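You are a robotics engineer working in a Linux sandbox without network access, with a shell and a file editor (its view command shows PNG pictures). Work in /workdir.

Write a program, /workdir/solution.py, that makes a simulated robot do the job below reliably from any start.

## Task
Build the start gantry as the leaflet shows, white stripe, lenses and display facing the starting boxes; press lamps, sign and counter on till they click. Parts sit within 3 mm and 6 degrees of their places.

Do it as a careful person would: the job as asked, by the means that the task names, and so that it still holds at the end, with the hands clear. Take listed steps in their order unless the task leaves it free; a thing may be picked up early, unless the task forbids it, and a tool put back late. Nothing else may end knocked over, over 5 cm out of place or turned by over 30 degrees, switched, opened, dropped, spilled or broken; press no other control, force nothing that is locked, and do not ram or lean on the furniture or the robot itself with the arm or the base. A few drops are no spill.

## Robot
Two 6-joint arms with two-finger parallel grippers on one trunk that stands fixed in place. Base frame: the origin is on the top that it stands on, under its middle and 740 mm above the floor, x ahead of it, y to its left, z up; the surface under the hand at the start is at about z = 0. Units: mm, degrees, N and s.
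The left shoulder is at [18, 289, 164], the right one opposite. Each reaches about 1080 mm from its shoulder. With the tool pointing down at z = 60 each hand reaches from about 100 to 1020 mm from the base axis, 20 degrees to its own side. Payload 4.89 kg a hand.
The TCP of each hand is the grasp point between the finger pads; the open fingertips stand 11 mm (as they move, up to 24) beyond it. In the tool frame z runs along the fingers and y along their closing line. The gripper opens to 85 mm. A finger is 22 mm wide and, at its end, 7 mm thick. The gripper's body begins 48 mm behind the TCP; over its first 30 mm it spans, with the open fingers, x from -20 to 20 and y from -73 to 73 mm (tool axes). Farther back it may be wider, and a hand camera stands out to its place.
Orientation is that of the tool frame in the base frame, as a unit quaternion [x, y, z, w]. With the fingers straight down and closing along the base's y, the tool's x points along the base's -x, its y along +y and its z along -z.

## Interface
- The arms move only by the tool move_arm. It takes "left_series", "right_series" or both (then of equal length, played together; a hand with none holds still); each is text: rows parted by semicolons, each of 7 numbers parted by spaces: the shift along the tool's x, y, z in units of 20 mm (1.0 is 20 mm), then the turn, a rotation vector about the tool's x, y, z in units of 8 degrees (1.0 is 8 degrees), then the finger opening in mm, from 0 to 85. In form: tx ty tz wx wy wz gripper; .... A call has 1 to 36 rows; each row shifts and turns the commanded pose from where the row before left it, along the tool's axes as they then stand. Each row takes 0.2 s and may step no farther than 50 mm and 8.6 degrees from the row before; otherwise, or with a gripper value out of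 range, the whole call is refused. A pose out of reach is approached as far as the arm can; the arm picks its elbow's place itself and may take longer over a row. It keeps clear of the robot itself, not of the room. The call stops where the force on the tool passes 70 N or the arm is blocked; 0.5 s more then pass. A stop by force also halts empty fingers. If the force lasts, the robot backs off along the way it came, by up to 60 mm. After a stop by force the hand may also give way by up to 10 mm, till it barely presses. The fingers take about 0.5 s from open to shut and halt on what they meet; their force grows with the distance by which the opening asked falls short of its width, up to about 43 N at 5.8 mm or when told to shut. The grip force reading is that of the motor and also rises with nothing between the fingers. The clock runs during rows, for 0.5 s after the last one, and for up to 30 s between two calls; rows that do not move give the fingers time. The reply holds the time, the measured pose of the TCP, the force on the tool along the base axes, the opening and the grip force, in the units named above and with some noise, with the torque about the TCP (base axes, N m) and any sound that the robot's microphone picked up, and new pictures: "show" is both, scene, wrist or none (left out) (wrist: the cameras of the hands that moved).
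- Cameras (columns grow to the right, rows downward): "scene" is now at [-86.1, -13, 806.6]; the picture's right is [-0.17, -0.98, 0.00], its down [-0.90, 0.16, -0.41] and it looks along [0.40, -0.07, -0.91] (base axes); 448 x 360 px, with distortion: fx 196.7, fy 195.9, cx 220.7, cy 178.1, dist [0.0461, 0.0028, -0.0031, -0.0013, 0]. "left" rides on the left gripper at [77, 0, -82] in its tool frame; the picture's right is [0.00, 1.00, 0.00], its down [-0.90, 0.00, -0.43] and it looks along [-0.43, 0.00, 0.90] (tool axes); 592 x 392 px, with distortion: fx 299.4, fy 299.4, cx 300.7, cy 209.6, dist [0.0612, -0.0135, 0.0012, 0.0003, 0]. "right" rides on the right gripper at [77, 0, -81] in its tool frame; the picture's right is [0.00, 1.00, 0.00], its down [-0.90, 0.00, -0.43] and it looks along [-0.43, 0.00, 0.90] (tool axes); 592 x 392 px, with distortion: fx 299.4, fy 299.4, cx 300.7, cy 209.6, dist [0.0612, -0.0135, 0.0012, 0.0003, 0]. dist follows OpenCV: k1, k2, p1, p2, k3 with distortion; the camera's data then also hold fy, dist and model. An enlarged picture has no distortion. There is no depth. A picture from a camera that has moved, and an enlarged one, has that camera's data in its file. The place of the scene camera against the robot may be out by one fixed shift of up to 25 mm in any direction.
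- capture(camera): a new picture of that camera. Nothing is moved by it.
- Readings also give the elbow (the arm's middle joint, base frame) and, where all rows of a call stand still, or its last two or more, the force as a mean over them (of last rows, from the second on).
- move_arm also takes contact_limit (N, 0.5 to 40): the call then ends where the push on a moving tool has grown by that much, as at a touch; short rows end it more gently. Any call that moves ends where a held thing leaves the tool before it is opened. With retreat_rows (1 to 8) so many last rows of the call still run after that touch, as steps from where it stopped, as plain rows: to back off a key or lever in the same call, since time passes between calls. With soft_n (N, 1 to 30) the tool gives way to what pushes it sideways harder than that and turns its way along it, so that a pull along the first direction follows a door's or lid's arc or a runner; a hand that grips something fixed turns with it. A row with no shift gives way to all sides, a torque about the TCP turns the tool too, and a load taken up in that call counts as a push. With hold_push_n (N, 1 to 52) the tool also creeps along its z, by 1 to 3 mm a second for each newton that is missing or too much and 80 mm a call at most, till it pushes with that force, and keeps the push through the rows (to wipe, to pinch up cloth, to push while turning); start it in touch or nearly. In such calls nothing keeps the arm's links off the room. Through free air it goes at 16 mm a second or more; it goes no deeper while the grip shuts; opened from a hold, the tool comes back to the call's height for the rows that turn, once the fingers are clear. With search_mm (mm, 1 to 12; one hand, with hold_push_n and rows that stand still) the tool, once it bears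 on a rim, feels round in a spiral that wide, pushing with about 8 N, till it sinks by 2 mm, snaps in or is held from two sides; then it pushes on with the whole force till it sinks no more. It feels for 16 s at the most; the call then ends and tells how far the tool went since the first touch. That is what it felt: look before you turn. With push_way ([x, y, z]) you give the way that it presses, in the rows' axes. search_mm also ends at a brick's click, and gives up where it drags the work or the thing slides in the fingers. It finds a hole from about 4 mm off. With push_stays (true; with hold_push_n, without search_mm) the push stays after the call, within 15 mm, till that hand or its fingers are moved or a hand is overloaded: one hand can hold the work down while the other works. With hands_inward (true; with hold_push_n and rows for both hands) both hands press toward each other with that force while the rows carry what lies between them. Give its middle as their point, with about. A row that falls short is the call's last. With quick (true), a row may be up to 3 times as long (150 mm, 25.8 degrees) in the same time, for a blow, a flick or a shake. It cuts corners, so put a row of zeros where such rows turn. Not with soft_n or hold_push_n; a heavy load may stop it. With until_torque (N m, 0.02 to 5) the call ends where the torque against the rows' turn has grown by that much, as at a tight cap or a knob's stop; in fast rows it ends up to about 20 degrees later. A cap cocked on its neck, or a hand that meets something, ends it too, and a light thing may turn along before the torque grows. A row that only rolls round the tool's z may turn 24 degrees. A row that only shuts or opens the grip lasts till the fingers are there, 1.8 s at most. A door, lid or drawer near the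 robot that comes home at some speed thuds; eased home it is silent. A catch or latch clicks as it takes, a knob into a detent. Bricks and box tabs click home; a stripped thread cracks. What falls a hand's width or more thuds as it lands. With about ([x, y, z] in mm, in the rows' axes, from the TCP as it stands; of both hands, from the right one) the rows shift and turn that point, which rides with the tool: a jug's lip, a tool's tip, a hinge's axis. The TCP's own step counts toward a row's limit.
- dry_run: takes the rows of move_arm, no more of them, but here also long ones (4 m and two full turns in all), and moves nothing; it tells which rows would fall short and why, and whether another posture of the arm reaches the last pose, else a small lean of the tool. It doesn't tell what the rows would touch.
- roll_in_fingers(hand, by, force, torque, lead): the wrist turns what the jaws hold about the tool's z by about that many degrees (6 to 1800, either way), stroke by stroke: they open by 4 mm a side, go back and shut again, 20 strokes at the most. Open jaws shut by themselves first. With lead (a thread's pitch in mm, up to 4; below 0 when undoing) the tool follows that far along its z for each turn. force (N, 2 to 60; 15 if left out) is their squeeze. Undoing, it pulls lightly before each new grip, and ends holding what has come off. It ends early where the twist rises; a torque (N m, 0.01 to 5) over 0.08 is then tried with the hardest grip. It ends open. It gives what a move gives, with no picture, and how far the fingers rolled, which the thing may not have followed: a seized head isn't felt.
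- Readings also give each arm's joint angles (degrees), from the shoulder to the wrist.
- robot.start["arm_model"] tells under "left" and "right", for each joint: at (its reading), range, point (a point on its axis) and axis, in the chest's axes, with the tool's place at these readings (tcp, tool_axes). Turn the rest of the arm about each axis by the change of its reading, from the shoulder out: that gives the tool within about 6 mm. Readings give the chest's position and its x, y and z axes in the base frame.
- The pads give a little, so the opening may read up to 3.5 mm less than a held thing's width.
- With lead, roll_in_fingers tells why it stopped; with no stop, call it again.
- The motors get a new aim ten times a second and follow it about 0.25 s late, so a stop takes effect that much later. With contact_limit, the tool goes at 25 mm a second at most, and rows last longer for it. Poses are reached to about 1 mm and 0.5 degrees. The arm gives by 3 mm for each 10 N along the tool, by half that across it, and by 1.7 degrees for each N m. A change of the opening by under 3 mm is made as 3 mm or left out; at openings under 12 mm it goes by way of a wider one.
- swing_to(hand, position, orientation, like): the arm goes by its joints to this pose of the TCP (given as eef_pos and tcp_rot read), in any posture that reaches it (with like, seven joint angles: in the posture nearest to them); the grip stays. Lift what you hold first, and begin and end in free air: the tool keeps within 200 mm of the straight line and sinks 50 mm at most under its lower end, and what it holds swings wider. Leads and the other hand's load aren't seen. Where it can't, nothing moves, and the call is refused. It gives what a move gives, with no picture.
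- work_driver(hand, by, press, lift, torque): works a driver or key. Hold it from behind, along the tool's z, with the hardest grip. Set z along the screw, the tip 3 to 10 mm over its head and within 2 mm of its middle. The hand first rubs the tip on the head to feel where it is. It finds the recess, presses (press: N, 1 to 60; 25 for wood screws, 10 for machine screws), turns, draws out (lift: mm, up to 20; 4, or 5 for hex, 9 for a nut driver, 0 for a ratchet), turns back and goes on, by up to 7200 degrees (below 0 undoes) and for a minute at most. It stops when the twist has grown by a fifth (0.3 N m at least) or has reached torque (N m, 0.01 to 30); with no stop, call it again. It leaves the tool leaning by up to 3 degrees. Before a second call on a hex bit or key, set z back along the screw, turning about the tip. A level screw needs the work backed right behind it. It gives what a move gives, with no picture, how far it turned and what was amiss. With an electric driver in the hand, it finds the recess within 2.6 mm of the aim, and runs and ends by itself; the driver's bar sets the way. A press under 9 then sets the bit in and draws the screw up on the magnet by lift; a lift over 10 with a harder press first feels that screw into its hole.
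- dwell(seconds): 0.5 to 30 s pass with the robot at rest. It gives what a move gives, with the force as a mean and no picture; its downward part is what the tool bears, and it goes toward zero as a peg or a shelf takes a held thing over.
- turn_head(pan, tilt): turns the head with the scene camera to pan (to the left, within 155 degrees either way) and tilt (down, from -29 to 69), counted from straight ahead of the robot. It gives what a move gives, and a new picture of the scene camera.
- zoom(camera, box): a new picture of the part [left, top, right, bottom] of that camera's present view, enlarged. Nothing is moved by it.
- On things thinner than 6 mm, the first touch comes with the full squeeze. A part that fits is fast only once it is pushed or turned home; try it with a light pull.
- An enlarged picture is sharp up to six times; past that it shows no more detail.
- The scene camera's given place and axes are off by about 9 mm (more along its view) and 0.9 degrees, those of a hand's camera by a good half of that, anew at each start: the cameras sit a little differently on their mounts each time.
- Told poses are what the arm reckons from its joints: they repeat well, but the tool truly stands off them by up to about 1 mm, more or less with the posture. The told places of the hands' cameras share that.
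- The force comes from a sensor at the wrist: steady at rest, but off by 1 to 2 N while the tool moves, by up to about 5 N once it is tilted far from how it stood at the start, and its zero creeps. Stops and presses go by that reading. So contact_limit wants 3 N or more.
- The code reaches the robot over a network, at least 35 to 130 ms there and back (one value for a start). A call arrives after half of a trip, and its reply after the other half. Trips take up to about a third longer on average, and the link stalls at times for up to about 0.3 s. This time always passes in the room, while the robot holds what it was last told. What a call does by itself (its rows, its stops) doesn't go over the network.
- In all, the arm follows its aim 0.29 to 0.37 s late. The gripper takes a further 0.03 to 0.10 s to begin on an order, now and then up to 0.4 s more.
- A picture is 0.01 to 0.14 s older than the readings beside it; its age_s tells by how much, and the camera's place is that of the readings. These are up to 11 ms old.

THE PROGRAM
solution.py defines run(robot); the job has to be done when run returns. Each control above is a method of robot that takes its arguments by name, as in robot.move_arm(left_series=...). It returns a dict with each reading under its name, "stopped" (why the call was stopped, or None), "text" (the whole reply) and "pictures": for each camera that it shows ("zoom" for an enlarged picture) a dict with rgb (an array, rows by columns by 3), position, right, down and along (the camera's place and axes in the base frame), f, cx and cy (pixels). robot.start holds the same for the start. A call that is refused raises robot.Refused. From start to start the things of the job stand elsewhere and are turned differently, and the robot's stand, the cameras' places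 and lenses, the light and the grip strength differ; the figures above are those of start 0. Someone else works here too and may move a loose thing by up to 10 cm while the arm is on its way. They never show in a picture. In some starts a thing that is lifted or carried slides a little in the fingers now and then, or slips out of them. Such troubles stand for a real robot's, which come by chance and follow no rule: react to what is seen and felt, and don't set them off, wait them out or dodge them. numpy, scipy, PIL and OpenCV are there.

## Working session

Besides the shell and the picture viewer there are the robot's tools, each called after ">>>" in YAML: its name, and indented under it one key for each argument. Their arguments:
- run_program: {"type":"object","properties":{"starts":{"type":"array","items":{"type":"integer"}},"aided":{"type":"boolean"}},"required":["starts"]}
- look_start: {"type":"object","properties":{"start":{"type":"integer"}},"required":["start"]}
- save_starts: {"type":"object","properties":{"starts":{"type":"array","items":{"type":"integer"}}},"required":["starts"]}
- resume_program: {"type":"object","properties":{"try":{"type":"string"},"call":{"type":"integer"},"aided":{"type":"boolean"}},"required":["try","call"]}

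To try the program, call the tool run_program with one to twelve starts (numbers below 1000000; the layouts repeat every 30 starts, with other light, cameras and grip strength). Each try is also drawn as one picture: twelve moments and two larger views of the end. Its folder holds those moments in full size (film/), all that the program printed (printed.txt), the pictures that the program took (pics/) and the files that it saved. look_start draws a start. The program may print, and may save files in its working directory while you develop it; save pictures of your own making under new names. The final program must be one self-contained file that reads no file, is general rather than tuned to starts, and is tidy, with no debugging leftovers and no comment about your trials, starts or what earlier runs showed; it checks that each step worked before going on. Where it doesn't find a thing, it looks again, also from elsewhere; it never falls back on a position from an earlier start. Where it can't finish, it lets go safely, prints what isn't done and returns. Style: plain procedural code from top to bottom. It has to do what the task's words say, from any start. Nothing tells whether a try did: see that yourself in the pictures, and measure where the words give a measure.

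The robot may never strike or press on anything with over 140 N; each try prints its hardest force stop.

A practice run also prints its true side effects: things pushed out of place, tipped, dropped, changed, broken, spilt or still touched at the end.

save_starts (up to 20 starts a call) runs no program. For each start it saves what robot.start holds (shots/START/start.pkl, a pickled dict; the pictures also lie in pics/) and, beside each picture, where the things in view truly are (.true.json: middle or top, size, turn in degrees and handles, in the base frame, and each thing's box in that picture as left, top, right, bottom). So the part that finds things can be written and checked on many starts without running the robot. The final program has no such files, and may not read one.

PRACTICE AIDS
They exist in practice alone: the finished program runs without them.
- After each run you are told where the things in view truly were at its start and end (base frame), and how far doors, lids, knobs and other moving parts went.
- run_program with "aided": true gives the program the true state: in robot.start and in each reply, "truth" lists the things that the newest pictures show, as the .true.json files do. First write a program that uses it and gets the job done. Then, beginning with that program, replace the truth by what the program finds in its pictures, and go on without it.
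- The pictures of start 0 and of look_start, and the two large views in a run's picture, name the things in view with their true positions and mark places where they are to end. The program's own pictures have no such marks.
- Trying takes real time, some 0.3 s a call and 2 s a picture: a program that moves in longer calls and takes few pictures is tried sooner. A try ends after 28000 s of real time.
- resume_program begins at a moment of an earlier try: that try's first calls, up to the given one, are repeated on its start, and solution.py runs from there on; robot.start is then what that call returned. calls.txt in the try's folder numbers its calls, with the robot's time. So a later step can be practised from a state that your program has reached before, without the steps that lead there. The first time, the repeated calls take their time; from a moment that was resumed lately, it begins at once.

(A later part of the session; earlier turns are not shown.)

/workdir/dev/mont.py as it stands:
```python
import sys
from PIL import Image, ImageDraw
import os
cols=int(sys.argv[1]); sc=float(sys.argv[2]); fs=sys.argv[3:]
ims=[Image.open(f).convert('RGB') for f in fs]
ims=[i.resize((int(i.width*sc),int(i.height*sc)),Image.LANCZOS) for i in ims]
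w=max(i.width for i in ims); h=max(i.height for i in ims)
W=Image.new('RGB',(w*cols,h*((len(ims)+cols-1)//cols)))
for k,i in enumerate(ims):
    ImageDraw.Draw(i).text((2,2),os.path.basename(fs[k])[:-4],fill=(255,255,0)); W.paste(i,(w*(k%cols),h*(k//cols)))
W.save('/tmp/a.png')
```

>>> run_program:
  starts: [0]
  aided: true

```text
start 0: the program ran to its end; ended at 138 s after 85 calls; force stops 0; side effects: none; picture: runs/006_start0/film.png
truly, at the start (base frame, mm): striped barrier middle [587.0, 94.0, 15.0], turned -142.0 degrees; tyre stack middle [435.0, 18.0, 17.0], turned -164.0 degrees; lattice tower middle [392.0, 99.0, 70.0], turned -69.0 degrees; striped barrier middle [470.0, -168.0, 17.0], turned 19.0 degrees; tyre stack middle [457.0, -297.0, 17.0], turned 177.0 degrees; lattice tower middle [482.0, -373.0, 70.0], turned -118.0 degrees; blue gantry beam middle [156.0, -200.0, 15.0], turned -37.0 degrees; red start lamp middle [233.0, 66.0, 13.0], turned -54.0 degrees; yellow start lamp middle [239.0, -32.0, 13.0], turned -4.0 degrees; green start lamp middle [474.0, -84.0, 13.0], turned -170.0 degrees; chequered sign middle [402.0, -395.0, 8.0], turned -96.0 degrees; purple lap counter middle [475.0, -440.0, 11.0], turned -170.0 degrees; gantry leaflet middle [664.0, -184.0, 133.0], turned -91.0 degrees; teal body shell middle [359.0, 290.0, 24.0], turned -93.0 degrees; start plate middle [365.0, -175.0, 19.0], turned -90.0 degrees; red top deck middle [445.0, 400.0, 14.0], turned -90.0 degrees
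truly, at the end (base frame, mm): striped barrier middle [587.0, 94.0, 15.0], turned -142.0 degrees; tyre stack middle [435.0, 18.0, 17.0], turned -164.0 degrees; lattice tower middle [392.0, 99.0, 70.0], turned -69.0 degrees; striped barrier middle [470.0, -168.0, 17.0], turned 19.0 degrees; tyre stack middle [457.0, -297.0, 17.0], turned 177.0 degrees; lattice tower middle [482.0, -373.0, 70.0], turned -118.0 degrees; blue gantry beam middle [156.0, -200.0, 15.0], turned -37.0 degrees; red start lamp middle [233.0, 66.0, 13.0], turned -54.0 degrees; yellow start lamp middle [239.0, -32.0, 13.0], turned -4.0 degrees; green start lamp middle [474.0, -84.0, 13.0], turned -170.0 degrees; chequered sign middle [402.0, -395.0, 8.0], turned -96.0 degrees; purple lap counter middle [475.0, -440.0, 11.0], turned -170.0 degrees; start plate middle [365.0, -175.0, 19.0], turned -90.0 degrees; gantry leaflet middle [664.0, -184.0, 133.0], turned -91.0 degrees
41.5
right at [ 507.4 -443.   190.7] err [ 0.18  0.39 -0.34] [ 0.14 -0.35  0.15] F [-1.3, -0.2, 0.8] w 85.3 0.1 45.3
right at [ 493.4 -545.2  160.4] err [-0.1  -0.3   0.06] [ 0.   -0.13  0.14] F [0.4, 1.0, 0.2] w 85.3 0.1 51.1
right at [ 552.8 -426.2  176.7] err [0.33 0.14 0.29] [ 0.12 -0.03 -0.06] F [-2.3, -0.4, 1.3] w 85.3 0.1 56.8
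right at [ 456.5 -335.7  159.8] err [-0.   -0.6  -0.54] [0.31 0.06 0.08] F [0.2, -0.6, 0.5] w 85.3 0.1 62.6
right at [ 542.8 -400.4  176.5] err [-0.14  0.38 -0.02] [-0.16 -0.18 -0.21] F [-0.3, -0.3, 1.0] w 85.3 0.1 67.3
right at [ 511.8 -470.9  188.1] err [-0.15  0.1   0.58] [-0.23 -0.03  0.1 ] F [-0.2, 0.8, 0.2] w 85.3 0.0 73.0
right at [ 194.6 -148.9  124.4] err [ 0.27  0.23 -0.93] [ 0.03 -0.4  -0.08] F [-1.3, -1.1, 1.5] w 85.3 0.1 78.3
right at [ 210.9 -128.1  105.3] err [ 0.69 -0.04  0.21] [-0.06  0.13 -0.02] F [-1.3, -0.4, 2.5] w 85.3 0.0 82.1
right at [ 378.9 -150.6  280.1] err [-1.1 -0.6  0.1] [ 0.34  0.   -0.23] F [0.1, 0.1, -0.1] w 85.3 0.1 86.2
left at [378.9  35.3 396.8] err [-1.1   0.81  1.47] [-0.11  0.12 -0.22] F [-1.4, 0.4, -1.0] w 85.3 0.0 91.2
right at [ 380.2 -150.2  280.2] err [ 0.2 -0.2  0.2] [-0.23  0.   -0.11] F [0.1, 0.8, 0.3] w 85.3 0.1 93.2
right at [ 380.6 -149.6  279.2] err [ 0.6  0.4 -0.8] [0.34 0.11 0.34] F [0.5, 0.4, 0.4] w 23.9 0.1 95.5
right at [ 379.5 -150.3  280.5] err [-0.5 -0.3  0.5] [-0.08 -0.24 -0.32] F [0.5, -0.5, 0.6] w 84.8 0.0 100.1
right at [ 379.5 -150.3  280.4] err [-0.5 -0.3  0.4] [-0.08 -0.24  0.16] F [0.7, 0.2, 0.3] w 54.0 0.0 102.4
right at [ 380.3 -149.8  279.7] err [ 0.3  0.2 -0.3] [ 0.41 -0.08  0.16] F [0.1, -0.1, 0.6] w 23.9 0.1 104.8
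right at [ 380.3 -149.8  280.4] err [0.3 0.2 0.4] [-0.16  0.32 -0.32] F [0.3, 0.1, 0.1] w 0.0 33.7 107.1
right at [ 380.3 -149.7  280.2] err [0.3 0.3 0.2] [-0.11  0.11  0.23] F [0.2, 0.3, 0.8] w 12.0 0.0 111.7
left at [451.  300.2 330.6] err [1.  0.2 0.6] [0.   0.11 0.11] F [-0.5, 0.1, 1.3] w 85.3 0.0 116.9
right at [ 448.6 -449.9  329.9] err [-1.4  0.1 -0.1] [0.23 0.11 0.23] F [-0.3, 0.0, 0.3] w 85.3 0.1 119.1
left at [ 364.2 -175.4  194. ] err [-0.92 -0.4  -1.88] [ 0.26  0.07 -0.2 ] F [-0.7, 0.3, 1.1] w 85.3 0.2 122.4
left at [ 328.6 -143.1  189.6] err [0.36 1.05 0.02] [-0.15 -0.07  0.38] F [-0.7, 0.1, 1.3] w 85.3 0.1 126.2
left at [ 373.3 -128.5  189. ] err [-0.03 -0.76 -0.58] [ 0.    0.   -0.14] F [-0.9, 0.1, 0.9] w 85.3 0.2 130.5
left at [ 377.3 -164.2  196. ] err [-0.21  0.31  0.84] [-0.1  -0.    0.13] F [-1.4, 0.4, 0.9] w 85.3 0.0 136.6
```

```bash
cd /workdir/runs/006_start0; python3 -c "
import pickle
from PIL import Image
for k in range(6): Image.fromarray(pickle.load(open(f'own{k}.pkl','rb'))['rgb']).save(f'own{k}.png')
"; python3 ../../dev/mont.py 4 0.8 sign[0-5].png counter[0-3].png beam?.png grip?.png own[0135].png
```

```text
(no output)
```

View /tmp/a.png

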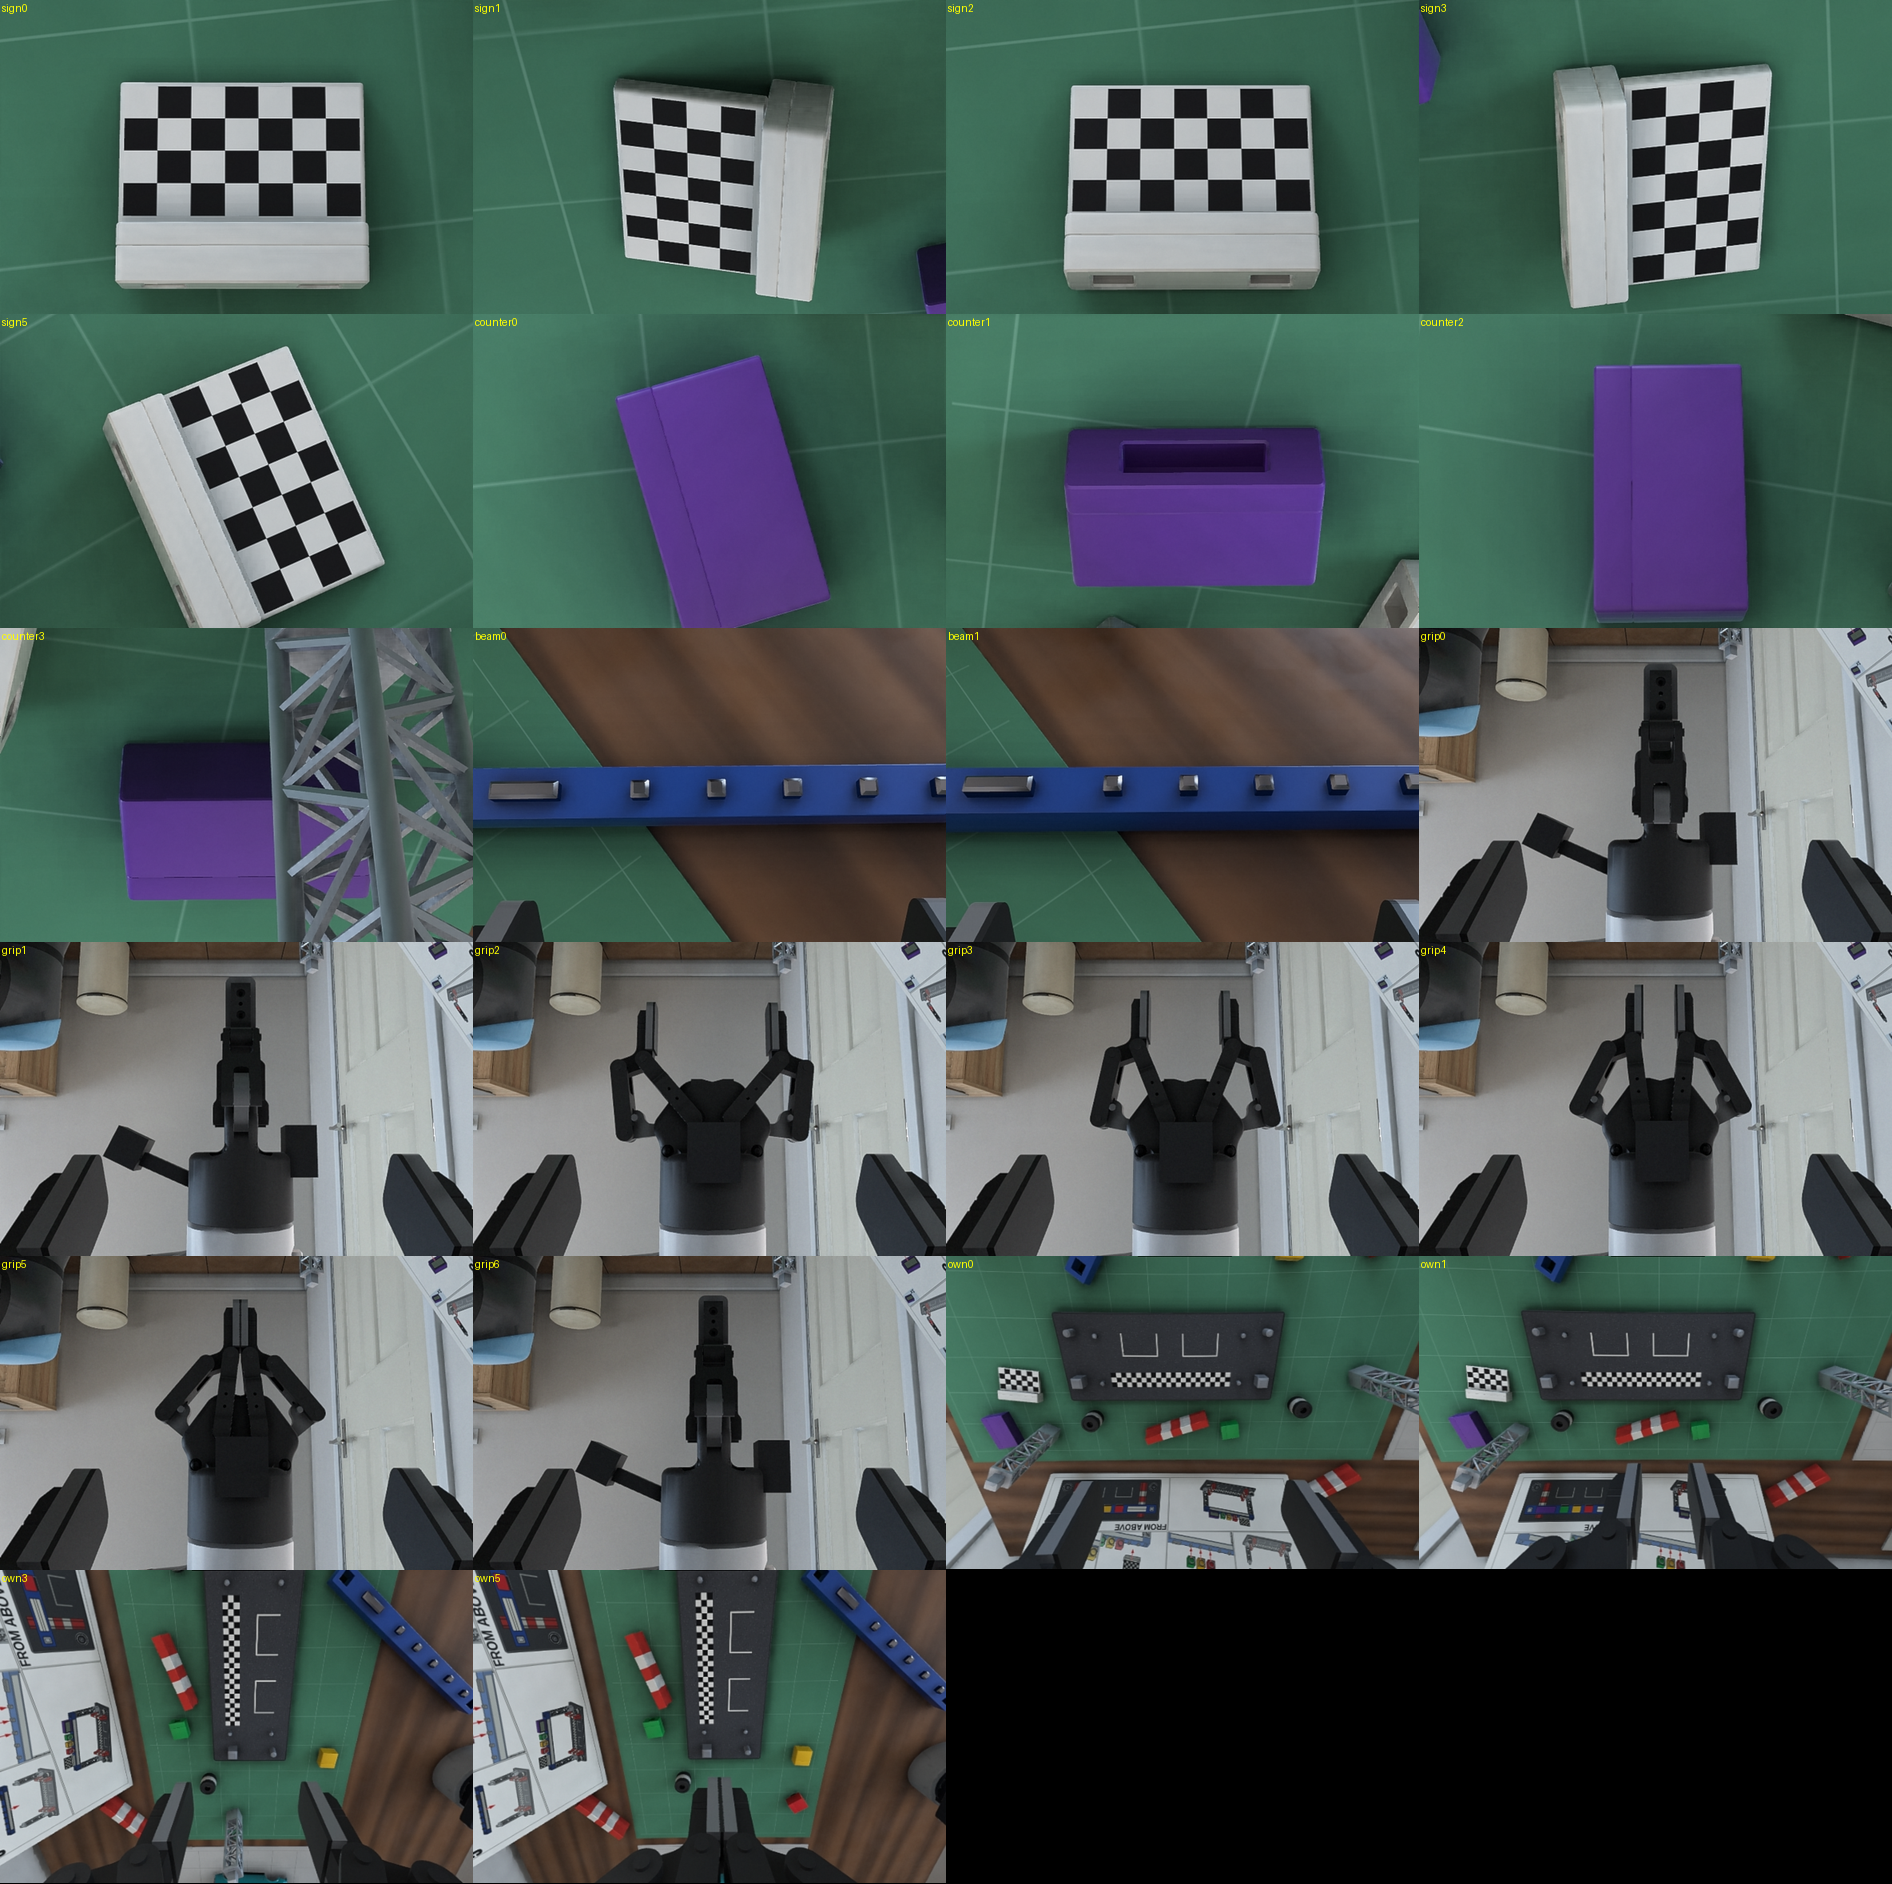

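```bash
cd /workdir; cat > dev/cal0.py <<'E'
import pickle,numpy as np,cv2,glob
from scipy.spatial.transform import Rotation as Rot
from scipy.optimize import least_squares
def cam(z,d=np.zeros(6)):
    R=np.array([z['right'],z['down'],z['along']]).T
    return np.array(z['position'])+R@d[:3], R@Rot.from_rotvec(np.radians(d[3:])).as_matrix()
def proj(z,P,d=np.zeros(6),o=0):
    C,R=cam(z,d); q=(P-C)@R
    return np.stack([z['cx']+o+z['f']*q[...,0]/q[...,2],z['cy']+o+z['f']*q[...,1]/q[...,2]],-1)
def ortho(z,x0,x1,y0,y1,h,res,d=np.zeros(6),o=0):
    X,Y=np.meshgrid(np.arange(x0,x1,res),np.arange(y0,y1,res),indexing='ij')
    uv=proj(z,np.stack([X,Y,0*X+h],-1),d,o).astype(np.float32)
    return cv2.remap(z['rgb'],uv[...,0],uv[...,1],cv2.INTER_CUBIC)
if __name__=='__main__':
  for pat,name in (('runs/005_start0/plate*.pkl','right'),('runs/006_start0/lplate*.pkl','left')):
    Z=[pickle.load(open(f,'rb')) for f in sorted(glob.glob(pat))]
    sq=7.33; res=.5
    X,Y=np.meshgrid(np.arange(-60,60,res),np.arange(-110,110,res),indexing='ij')
    obs=[]
    for z in Z:
        im=cv2.cvtColor(ortho(z,340,450,-300,-50,12,res),cv2.COLOR_RGB2GRAY).astype(np.float32)
        X,Y=np.meshgrid(np.arange(-16,16,res),np.arange(-98,98,res),indexing='ij')
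        t=((abs(X)<1.5*sq)&(abs(Y)<12*sq)&((np.floor(X/sq+1.5)+np.floor(Y/sq))%2==1)).astype(np.float32)
        m=cv2.matchTemplate(im,t,cv2.TM_CCOEFF_NORMED); i,j=np.unravel_index(m.argmax(),m.shape)
        c=np.array([340+i*res+16,-300+j*res+98]); print(c,m.max())
        if m.max()<.7: continue
        G=np.array([[a,b] for a in (-.5,.5) for b in range(-11,12)])
        uv=proj(z,np.c_[c+G*sq,np.full(len(G),12)]).astype(np.float32)
        g=cv2.cvtColor(z['rgb'],cv2.COLOR_RGB2GRAY)
        okk=(uv[:,0]>8)&(uv[:,0]<584)&(uv[:,1]>8)&(uv[:,1]<384)
        r=cv2.cornerSubPix(g,uv[okk].copy().reshape(-1,1,2),(4,4),(-1,-1),(3,40,.001)).reshape(-1,2)
        obs.append((z,G[okk],r))
    def f(x,full=False):
        out=[]
        for z,G,r in obs:
            P=np.c_[G*x[10],np.zeros(len(G))]@Rot.from_euler('z',x[9],degrees=True).as_matrix().T+x[6:9]
            out.append((proj(z,P,x[:6],x[11])-r)*290/z['f'])
        return out if full else np.concatenate(out).ravel()
    s=least_squares(f,[0,0,0,0,0,0,398,-175,12,0,sq,0],loss='soft_l1',f_scale=.3)
    print(name,np.round(s.x,3)); print([np.round(o.mean(0),2).tolist() for o in f(s.x,True)]); print([np.round(o.std(0).max(),2) for o in f(s.x,True)])
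    np.save(f'/tmp/cal_{name}.npy',s.x)
E
python3 dev/cal0.py
```

```text
[ 399. -173.] 0.88660944
[ 401. -173.] 0.89709044
[ 398.  -169.5] 0.931322
[ 393.5 -168.5] 0.9285034
[ 389.  -170.5] 0.91901284
[ 399.5 -177.5] 0.9085059
[ 396.5 -180.5] 0.91315913
[ 394.5 -180. ] 0.90422064
[ 398.5 -173. ] 0.8648351
[ 399.5 -160. ] 0.4976687
[ 396.  -155.5] 0.49669147
[ 399. -148.] 0.34028488
[ 399. -200.] 0.47127986
[ 399.5 -191.5] 0.46608415
[ 396.5 -198. ] 0.3274168
right [-3.94500e+00 -3.40100e+00 -3.18700e+00  1.83000e-01  6.03000e-01
  2.41000e-01  3.93807e+02 -1.74814e+02  1.36120e+01  8.20000e-02
  7.30200e+00  1.23800e+00]
[[0.05, 0.02], [-0.14, -0.01], [0.15, -0.08], [0.1, 0.22], [-0.15, -0.17], [0.04, -0.05], [-0.0, 0.0], [0.01, 0.09], [-0.06, 0.0]]
[np.float64(0.11), np.float64(0.09), np.float64(0.09), np.float64(0.09), np.float64(0.09), np.float64(0.08), np.float64(0.09), np.float64(0.12), np.float64(0.1)]
[ 391. -172.] 0.5974321
[ 393.  -171.5] 0.5986975
[ 394.5 -173. ] 0.58647573
[ 390.  -174.5] 0.59820086Traceback (most recent call last):
  File "/workdir/dev/cal0.py", line 39, in <module>
    s=least_squares(f,[0,0,0,0,0,0,398,-175,12,0,sq,0],loss='soft_l1',f_scale=.3)
    return func(*args, **kwargs)
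    vector_fun = VectorFunction(
        fun_wrapped,
    ...<6 lines>...
        workers=workers
    )
    self._update_fun()
    ~~~~~~~~~~~~~~~~^^
    self.f = self.fun_wrapped(xp_copy(self.x))
             ~~~~~~~~~~~~~~~~^^^^^^^^^^^^^^^^^
    return np.atleast_1d(self.fun(x))
                         ~~~~~~~~^^^
    return self.f(x, *self.args, **self.kwargs)
           ~~~~~~^^^^^^^^^^^^^^^^^^^^^^^^^^^^^^
  File "/workdir/dev/cal0.py", line 38, in f
    return out if full else np.concatenate(out).ravel()
                            ~~~~~~~~~~~~~~^^^^^
ValueError: need at least one array to concatenate
```

```bash
cd /workdir; python3 - <<'E'
import sys; sys.path.insert(0,'dev')
from cal0 import *
from PIL import Image
x=np.load('/tmp/cal_right.npy')
z=pickle.load(open('runs/005_start0/plate0.pkl','rb'))
a=ortho(z,295,435,-335,-15,x[8],.25,x[:6],x[11])
z=pickle.load(open('runs/006_start0/lplate0.pkl','rb'))
print({k:v for k,v in z.items() if k!='rgb'})
b=ortho(z,295,435,-335,-15,x[8],.25)
Image.fromarray(np.vstack([a,b])).save('/tmp/a.png')
E
```

```text
{'position': array([ 310.9, -174.2,  293.1]), 'right': array([2.3e-03, 1.0e+00, 5.0e-04]), 'down': array([ 0.983 , -0.0024,  0.1839]), 'along': array([ 1.839e-01,  1.000e-04, -9.830e-01]), 'f': 474.8, 'cx': 297.1, 'cy': 195.8, 'age_s': 0.043}
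```

View /tmp/a.png

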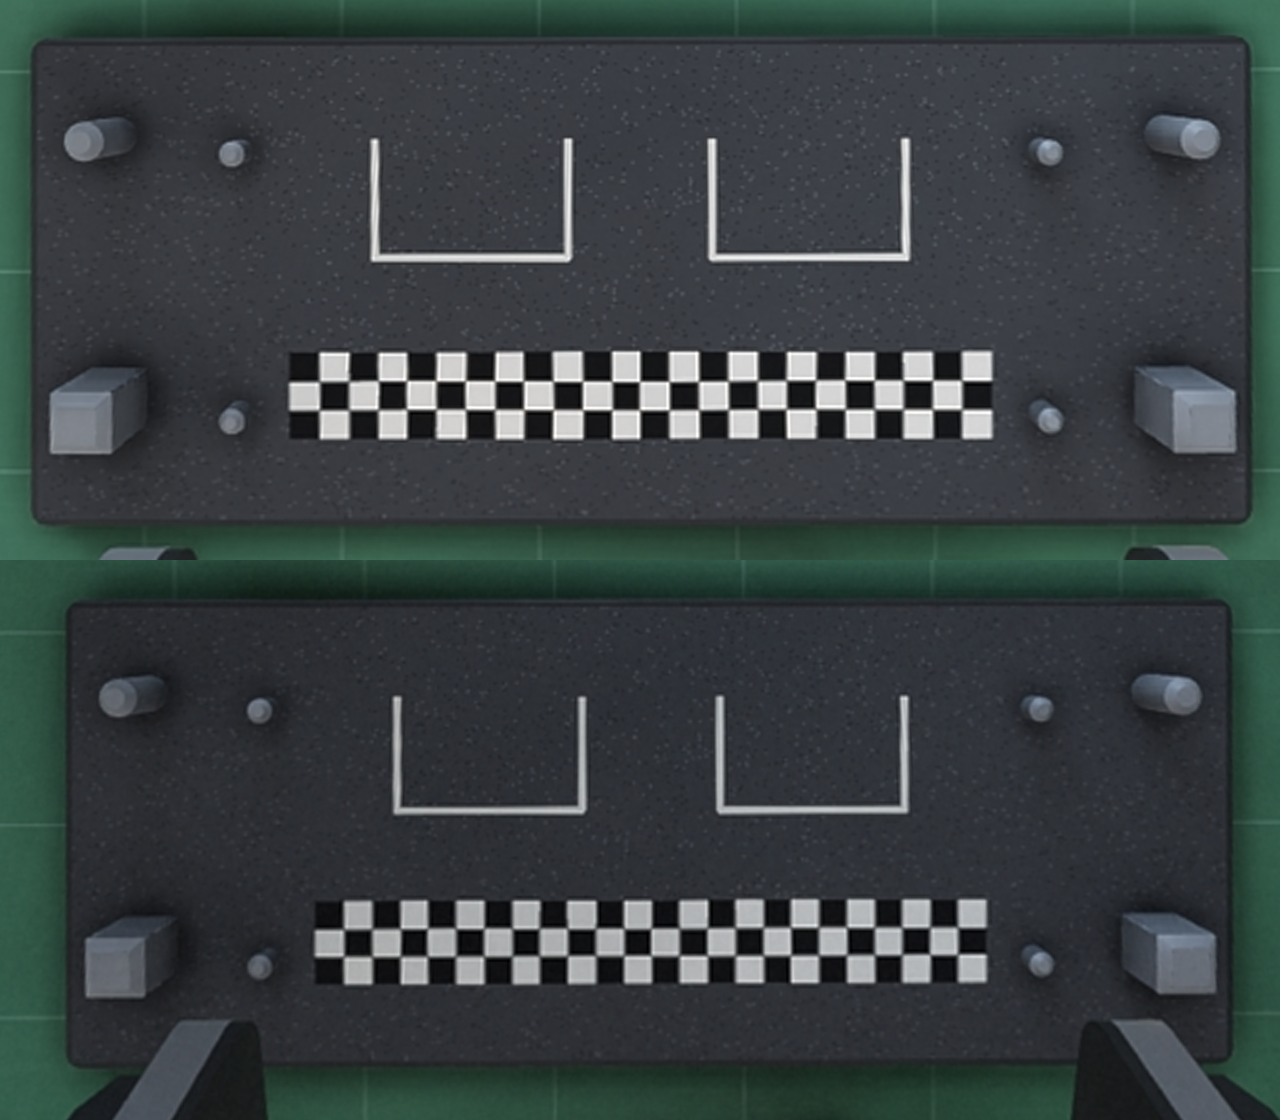

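```bash
mkdir -p /workdir/src; cd /workdir; cat > src/10_geom.py <<'E'
import itertools

import cv2
import numpy as np
from scipy.optimize import least_squares
from scipy.spatial.transform import Rotation


# ---------------------------------------------------------------- frames

def turn(axis, degrees):
    """Rotation matrix about "x", "y" or "z"."""
    c, s = np.cos(np.radians(degrees)), np.sin(np.radians(degrees))
    return np.array({"x": [[1, 0, 0], [0, c, -s], [0, s, c]], "y": [[c, 0, s], [0, 1, 0], [-s, 0, c]],
                     "z": [[c, -s, 0], [s, c, 0], [0, 0, 1]]}[axis], float)


def frame(place=(0, 0, 0), axes=np.eye(3)):
    T = np.eye(4)
    T[:3, :3], T[:3, 3] = axes, place
    return T


def nudge(six):
    """Frame from a shift (mm) and a rotation vector (degrees)."""
    return frame(six[:3], cv2.Rodrigues(np.radians(np.array(six[3:], float)))[0])


def inverse(T):
    return frame(-T[:3, :3].T @ T[:3, 3], T[:3, :3].T)


def carry(T, points):
    return np.asarray(points, float) @ T[:3, :3].T + T[:3, 3]


def shifted(T, shift):
    return frame(T[:3, 3] + shift, T[:3, :3])


def rotation_vector(R):
    return np.degrees(Rotation.from_matrix(R).as_rotvec())


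def unit(v):
    return v / (np.linalg.norm(v, axis=-1, keepdims=True) + 1e-12)


def wrap(degrees):
    return (degrees + 180) % 360 - 180


# ---------------------------------------------------------------- shapes

def oblong(width, depth, x=0.0, y=0.0):
    return np.array([[-1, -1], [1, -1], [1, 1], [-1, 1]]) * [width / 2, depth / 2] + [x, y]


def disc(width, x=0.0, y=0.0):
    a = np.linspace(0, 2 * np.pi, 20, endpoint=False)
    return np.c_[np.cos(a), np.sin(a)] * width / 2 * 1.006 + [x, y]


def solid(outline, low, high, colour, top=None, rounding=0.0, place=np.eye(4), rims=(True, True)):
    """Convex piece between an outline at height low and the same, or top, at height high."""
    n = len(outline)
    corners = carry(place, np.vstack([np.c_[outline, np.full(n, low)],
                                      np.c_[outline if top is None else top, np.full(n, high)]]))
    faces = [[i, (i + 1) % n, (i + 1) % n + n, i + n] for i in range(n)]
    faces += [list(range(n - 1, -1, -1)), list(range(n, 2 * n))]
    normals = unit(np.array([np.cross(corners[f[1]] - corners[f[0]], corners[f[2]] - corners[f[1]]) for f in faces]))
    edges = []
    for i in range(n):
        j = (i + 1) % n
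        edges.append([*corners[i], *corners[i + n], *normals[i], *normals[i - 1], rounding, n > 8])
        if rims[0]:
            edges.append([*corners[i], *corners[j], *normals[i], *normals[n], rounding, False])
        if rims[1]:
            edges.append([*corners[i + n], *corners[j + n], *normals[i], *normals[n + 1], rounding, False])
    offsets = np.array([normal @ corners[f[0]] for normal, f in zip(normals, faces)])
    return {"corners": corners, "faces": faces, "normals": normals, "offsets": offsets, "edges": edges,
            "colour": colour}


def patch(outline, height, colour, place=np.eye(4)):
    """Flat mark on a face: a print, or the mouth of a socket."""
    corners = carry(place, np.c_[outline, np.full(len(outline), height)])
    normal = place[:3, 2]
    edges = [[*a, *b, *normal, *normal, 0, False] for a, b in zip(corners, np.roll(corners, -1, 0))]
    return {"corners": corners, "normal": normal, "edges": edges, "colour": colour}


def shape(solids, patches=()):
    corners = np.vstack([s["corners"] for s in solids])
    return {"solids": solids, "patches": list(patches), "corners": corners,
            "low": corners.min(0), "high": corners.max(0),
            "edges": np.array([e for s in solids + list(patches) for e in s["edges"]], float)}


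def peg(outline, low, high, chamfer):
    """Upright peg with a chamfered head."""
    middle = outline.mean(0)
    if len(outline) > 4:
        head = middle + (outline - middle) * (1 - chamfer / np.linalg.norm(outline[0] - middle))
    else:
        head = outline - chamfer * np.sign(outline - middle)
    return [solid(outline, low, high - chamfer, "grey"),
            solid(outline, high - chamfer, high, "grey", top=head, rims=(False, True))]


FRONT = frame(axes=turn("x", 90))
BACK = frame(axes=turn("z", 180) @ turn("x", 90))
UNDER = frame(axes=turn("x", 180))
E
cat > src/30_edges.py <<'E'


# ---------------------------------------------------------------- pictures and edge fitting

def project(view, points):
    """Pixels and depths of base-frame points."""
    q = (points - view["pose"][:3, 3]) @ view["pose"][:3, :3]
    depth = np.maximum(q[..., 2], 1e-3)
    return q[..., :2] / depth[..., None] * view["f"] + view["centre"], q[..., 2]


def sample(image, pixels, border=cv2.BORDER_REPLICATE):
    pixels = np.clip(pixels, -1e4, 1e4).astype(np.float32)
    return cv2.remap(image, pixels[..., 0], pixels[..., 1], cv2.INTER_LINEAR, borderMode=border)


def inside(view, pixels, margin=0):
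    rows, columns = view["rgb"].shape[:2]
    return ((pixels >= margin) & (pixels <= np.array([columns, rows]) - 1 - margin)).all(-1)


def hidden(points, eye, solids, skin):
    """Which points have one of the convex solids between them and the eye."""
    out = np.zeros(len(points), bool)
    for s in solids:
        a = points @ s["normals"].T - s["offsets"] + skin
        b = s["normals"] @ eye - s["offsets"] + skin
        t = a / np.where(np.abs(a - b) < 1e-9, 1e-9, a - b)
        enter = np.where((a > 0) & (b <= 0), t, 0).max(1)
        leave = np.where((a <= 0) & (b > 0), t, 1).min(1)
        out |= (enter < leave) & ~((a > 0) & (b > 0)).any(1)
    return out


def edge_places(edges, share, eye):
    """Points along edges as the eye sees them, with the edges' rounding."""
    points = edges[:, 0:3] + share[:, None] * (edges[:, 3:6] - edges[:, 0:3])
    n1, n2, radius = edges[:, 6:9], edges[:, 9:12], edges[:, 12:13]
    ray = unit(eye - points)
    c1, c2 = (n1 * ray).sum(1), (n2 * ray).sum(1)
    outline = c1 * c2 < 0
    across = unit(n1 * np.abs(c2)[:, None] + n2 * np.abs(c1)[:, None])
    axis = (n1 + n2) / (1 + (n1 * n2).sum(1, keepdims=True))
    points = points + radius * (np.where(outline[:, None], across, unit(n1 + n2)) - axis)
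    crease = (np.minimum(c1, c2) > 0.12) & (edges[:, 13] == 0)
    return points, outline | crease


def match_edges(view, model, T, reach, others=()):
    """Find the picture's edges within reach (mm) of the visible edges of a model that stands at T.

    others lists (model, frame) of what may stand in front. Gives None where too little is in view.
    """
    eye = carry(inverse(T), view["pose"][:3, 3])
    edges = model["edges"]
    scale = view["f"] / np.linalg.norm(eye - (model["low"] + model["high"]) / 2)
    ends = project(view, carry(T, edges[:, :6].reshape(-1, 2, 3)))[0]
    count = np.clip(np.round(np.linalg.norm(ends[:, 0] - ends[:, 1], axis=1) / 5), 1, 150).astype(int)
    which = np.repeat(np.arange(len(edges)), count)
    share = (np.arange(len(which)) - np.repeat(np.cumsum(count) - count, count) + 0.5) / count[which]
    points, shown = edge_places(edges[which], share, eye)
    pixels, depth = project(view, carry(T, points))
    keep = np.flatnonzero(shown & (depth > 20) & inside(view, pixels, 4))
    keep = keep[~hidden(points[keep], eye, model["solids"], 0.6)]
    for other, place in list(others) + view["hand"]:
        to_other = inverse(place) @ T
        keep = keep[~hidden(carry(to_other, points[keep]), carry(to_other, eye), other["solids"], -0.7)]
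    if len(keep) < 12:
        return None
    which, share, points, pixels = which[keep], share[keep], points[keep], pixels[keep]
    ahead = points + 0.2 * unit(edges[which, 3:6] - edges[which, 0:3])
    along = unit(project(view, carry(T, ahead))[0] - pixels)
    normal = along[:, ::-1] * [1, -1]
    span = max(2.5, reach * scale)
    steps = np.arange(-np.ceil(span) - 1, np.ceil(span) + 1.1, 1.0)
    line = pixels[:, None] + steps[None, :, None] * normal[:, None]
    gx, gy = sample(view["gx"], line), sample(view["gy"], line)
    cross = np.linalg.norm(gx * normal[:, None, :1] + gy * normal[:, None, 1:], axis=2)
    slant = np.linalg.norm(gx * along[:, None, :1] + gy * along[:, None, 1:], axis=2)
    middle = cross[:, 1:-1]
    peak = (middle >= cross[:, :-2]) & (middle > cross[:, 2:]) & (middle > 1.5 * slant[:, 1:-1])
    worth = peak * (middle > view["grain"]) * np.sqrt(middle) * np.exp(-(steps[1:-1] / span) ** 2)
    best = worth.argmax(1)
    rows = np.arange(len(best))
    a, b, c = cross[rows, best], cross[rows, best + 1], cross[rows, best + 2]
    offset = steps[best + 1] + np.clip(0.5 * (a - c) / np.minimum(a - 2 * b + c, -1e-6), -0.5, 0.5)
    weight = (worth[rows, best] > 0) * np.sqrt(np.clip(b / (6 * view["grain"]), 0, 1))
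    return {"view": view, "points": points, "which": which, "share": share, "normal": normal, "weight": weight,
            "found": pixels + offset[:, None] * normal, "scale": scale}


def edge_misses(match, T, view=None):
    """Distances (mm) of the model's edges at T from the edges that were found."""
    pixels = project(view or match["view"], carry(T, match["points"]))[0]
    return ((pixels - match["found"]) * match["normal"]).sum(1) / match["scale"]


def add_gradients(view):
    smooth = cv2.GaussianBlur(np.sqrt(view["rgb"].astype(np.float32) + 10) * 22, (0, 0), 1.0)
    view["gx"] = cv2.Sobel(smooth, cv2.CV_32F, 1, 0, scale=1 / 8)
    view["gy"] = cv2.Sobel(smooth, cv2.CV_32F, 0, 1, scale=1 / 8)
    view["grain"] = max(1.2, 3.0 * float(np.percentile(np.linalg.norm(view["gx"][::3, ::3], axis=2), 40)))
E
cat > dev/meas.py <<'E'
import pickle,glob,sys
exec(open('src/10_geom.py').read()); exec(open('src/30_edges.py').read())
from PIL import Image
def load(f,d,o=0):
    z=pickle.load(open(f,'rb'))
    told=frame(z['position'],np.array([z['right'],z['down'],z['along']]).T)
    v={'rgb':z['rgb'],'told':told,'pose':told@nudge(d),'f':z['f'],'c0':np.array([z['cx'],z['cy']]),'centre':np.array([z['cx'],z['cy']])+o,'hand':[]}
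    add_gradients(v); return v
def draw(v,m,T,sc=2):
    im=cv2.resize(v['rgb'],None,fx=sc,fy=sc,interpolation=cv2.INTER_CUBIC)
    k=match_edges(v,m,T,1)
    if k:
        for u,w in zip(project(v,carry(T,k['points']))[0],k['weight']):
            cv2.circle(im,tuple(np.round((u+.5)*sc-.5).astype(int).tolist()),1,(255,0,255) if w>0 else (0,255,255),-1)
    return im
def measure(build,par,views,T0,free=(0,1,5),reach=(3,2,1,.7,.5),cal=None,fix=()):
    names=[k for k in par if k not in fix]; x=np.r_[[par[k] for k in names],np.zeros(len(free))]
    if cal is not None: x=np.r_[x,cal]
    n=len(names)
    def un(x):
        s=np.zeros(6); s[list(free)]=x[n:n+len(free)]
        T=frame(T0[:3,3]+s[:3],nudge(s)[:3,:3]@T0[:3,:3])
        if cal is not None:
            for v in views: v['pose']=v['told']@nudge(x[-8:-2]); v['centre']=v['c0']+x[-2:]
        return build(**{**par,**dict(zip(names,x[:n]))}),T
    x0=x.copy()
    for r in reach:
        m,T=un(x); M=[k for k in (match_edges(v,m,T,r) for v in views) if k]
        def f(x):
            m,T=un(x); out=[]
            for k in M:
                k['points']=edge_places(m['edges'][k['which']],k['share'],carry(inverse(T),k['view']['pose'][:3,3]))[0]
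                out.append(edge_misses(k,T)*k['weight'])
            return np.r_[np.concatenate(out),(x-x0)*.03]
        x=least_squares(f,x,loss='cauchy',f_scale=r/4,max_nfev=12).x
    m,T=un(x)
    print({k:round(float(a),2) for k,a in zip(names,x)},np.round(T[:3,3],2),np.round(rotation_vector(T[:3,:3]),2),'med',np.round(np.median(np.abs(f(x))),3))
    if cal is not None: print('cal',np.round(x[-8:],2))
    return m,T,x
def sheet(ims,cols=2):
    while len(ims)%cols: ims.append(ims[0]*0)
    Image.fromarray(np.vstack([np.hstack(ims[i:i+cols]) for i in range(0,len(ims),cols)])).save('/tmp/a.png')
E
cat > /tmp/m1.py <<'E'
exec(open('dev/meas.py').read())
def plate(W,D,H,sq,sy,cy,bx0,bx1,by0,by1,lw,tx,ty,tw,th,tc,px,py,pw,ph,pc,qx,qy,qw,qh,qc):
    S=[solid(oblong(W,D),-H,0,'dark',rounding=1.5)]; P=[]
    for s in (-1,1):
        S+=peg(oblong(tw,tw,s*tx,ty),0,th,tc)+peg(disc(pw,s*px,py),0,ph,pc)+peg(disc(qw,s*qx,qy),0,qh,qc)+peg(disc(qw,s*qx,-qy),0,qh,qc)
        P+=[patch(oblong(lw,by1-by0,s*bx0,(by0+by1)/2),0,'white'),patch(oblong(lw,by1-by0,s*bx1,(by0+by1)/2),0,'white'),patch(oblong(bx1-bx0,lw,s*(bx0+bx1)/2,by1),0,'white')]
    P+=[patch(oblong(sq,sy,(i-11.5)*sq,cy+(j-1)*sy),0,'white') for i in range(24) for j in range(3) if (i+j)%2==0]
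    return shape(S,P)
par=dict(W=304,D=120,H=10,sq=7.3,sy=7.3,cy=28.5,bx0=18,bx1=66.3,by0=-35.5,by1=-5.7,lw=2,tx=130,ty=28.5,tw=14,th=22,tc=2,px=130,py=-36,pw=10,ph=22,pc=2,qx=99,qy=32.5,qw=6.5,qh=9,qc=1.5)
c=np.load('/tmp/cal_right.npy')
V=[load(f,c[:6],c[11]) for f in sorted(glob.glob('runs/005_start0/plate*.pkl'))]
m,T,x=measure(plate,par,V,frame([365.3,-174.8,13.6],turn('z',-90)),free=(0,1,2,5),reach=(2,1.5,1,.7,.5),cal=np.r_[c[:6],c[11],c[11]])
np.save('/tmp/cal.npy',x[-8:])
sheet([draw(V[k],m,T,1.5) for k in (0,10,11,13)])
E
time python3 /tmp/m1.py
```

```text
{'W': 300.34, 'D': 116.64, 'H': 16.52, 'sq': 7.16, 'sy': 7.12, 'cy': 27.77, 'bx0': 17.71, 'bx1': 65.11, 'by0': -35.17, 'by1': -5.97, 'lw': 2.07, 'tx': 128.03, 'ty': 28.0, 'tw': 14.08, 'th': 21.88, 'tc': 2.53, 'px': 128.08, 'py': -36.06, 'pw': 9.06, 'ph': 19.86, 'pc': 2.07, 'qx': 98.06, 'qy': 32.05, 'qw': 5.95, 'qh': 6.08, 'qc': -0.03} [ 365.45 -174.98   13.54] [  0.     0.   -89.96] med 0.109
cal [-3.64 -3.24  2.62  0.42  0.38  0.3  -0.26 -0.67]
real	0m24.922s
user	0m29.544s
sys	0m0.347s
```

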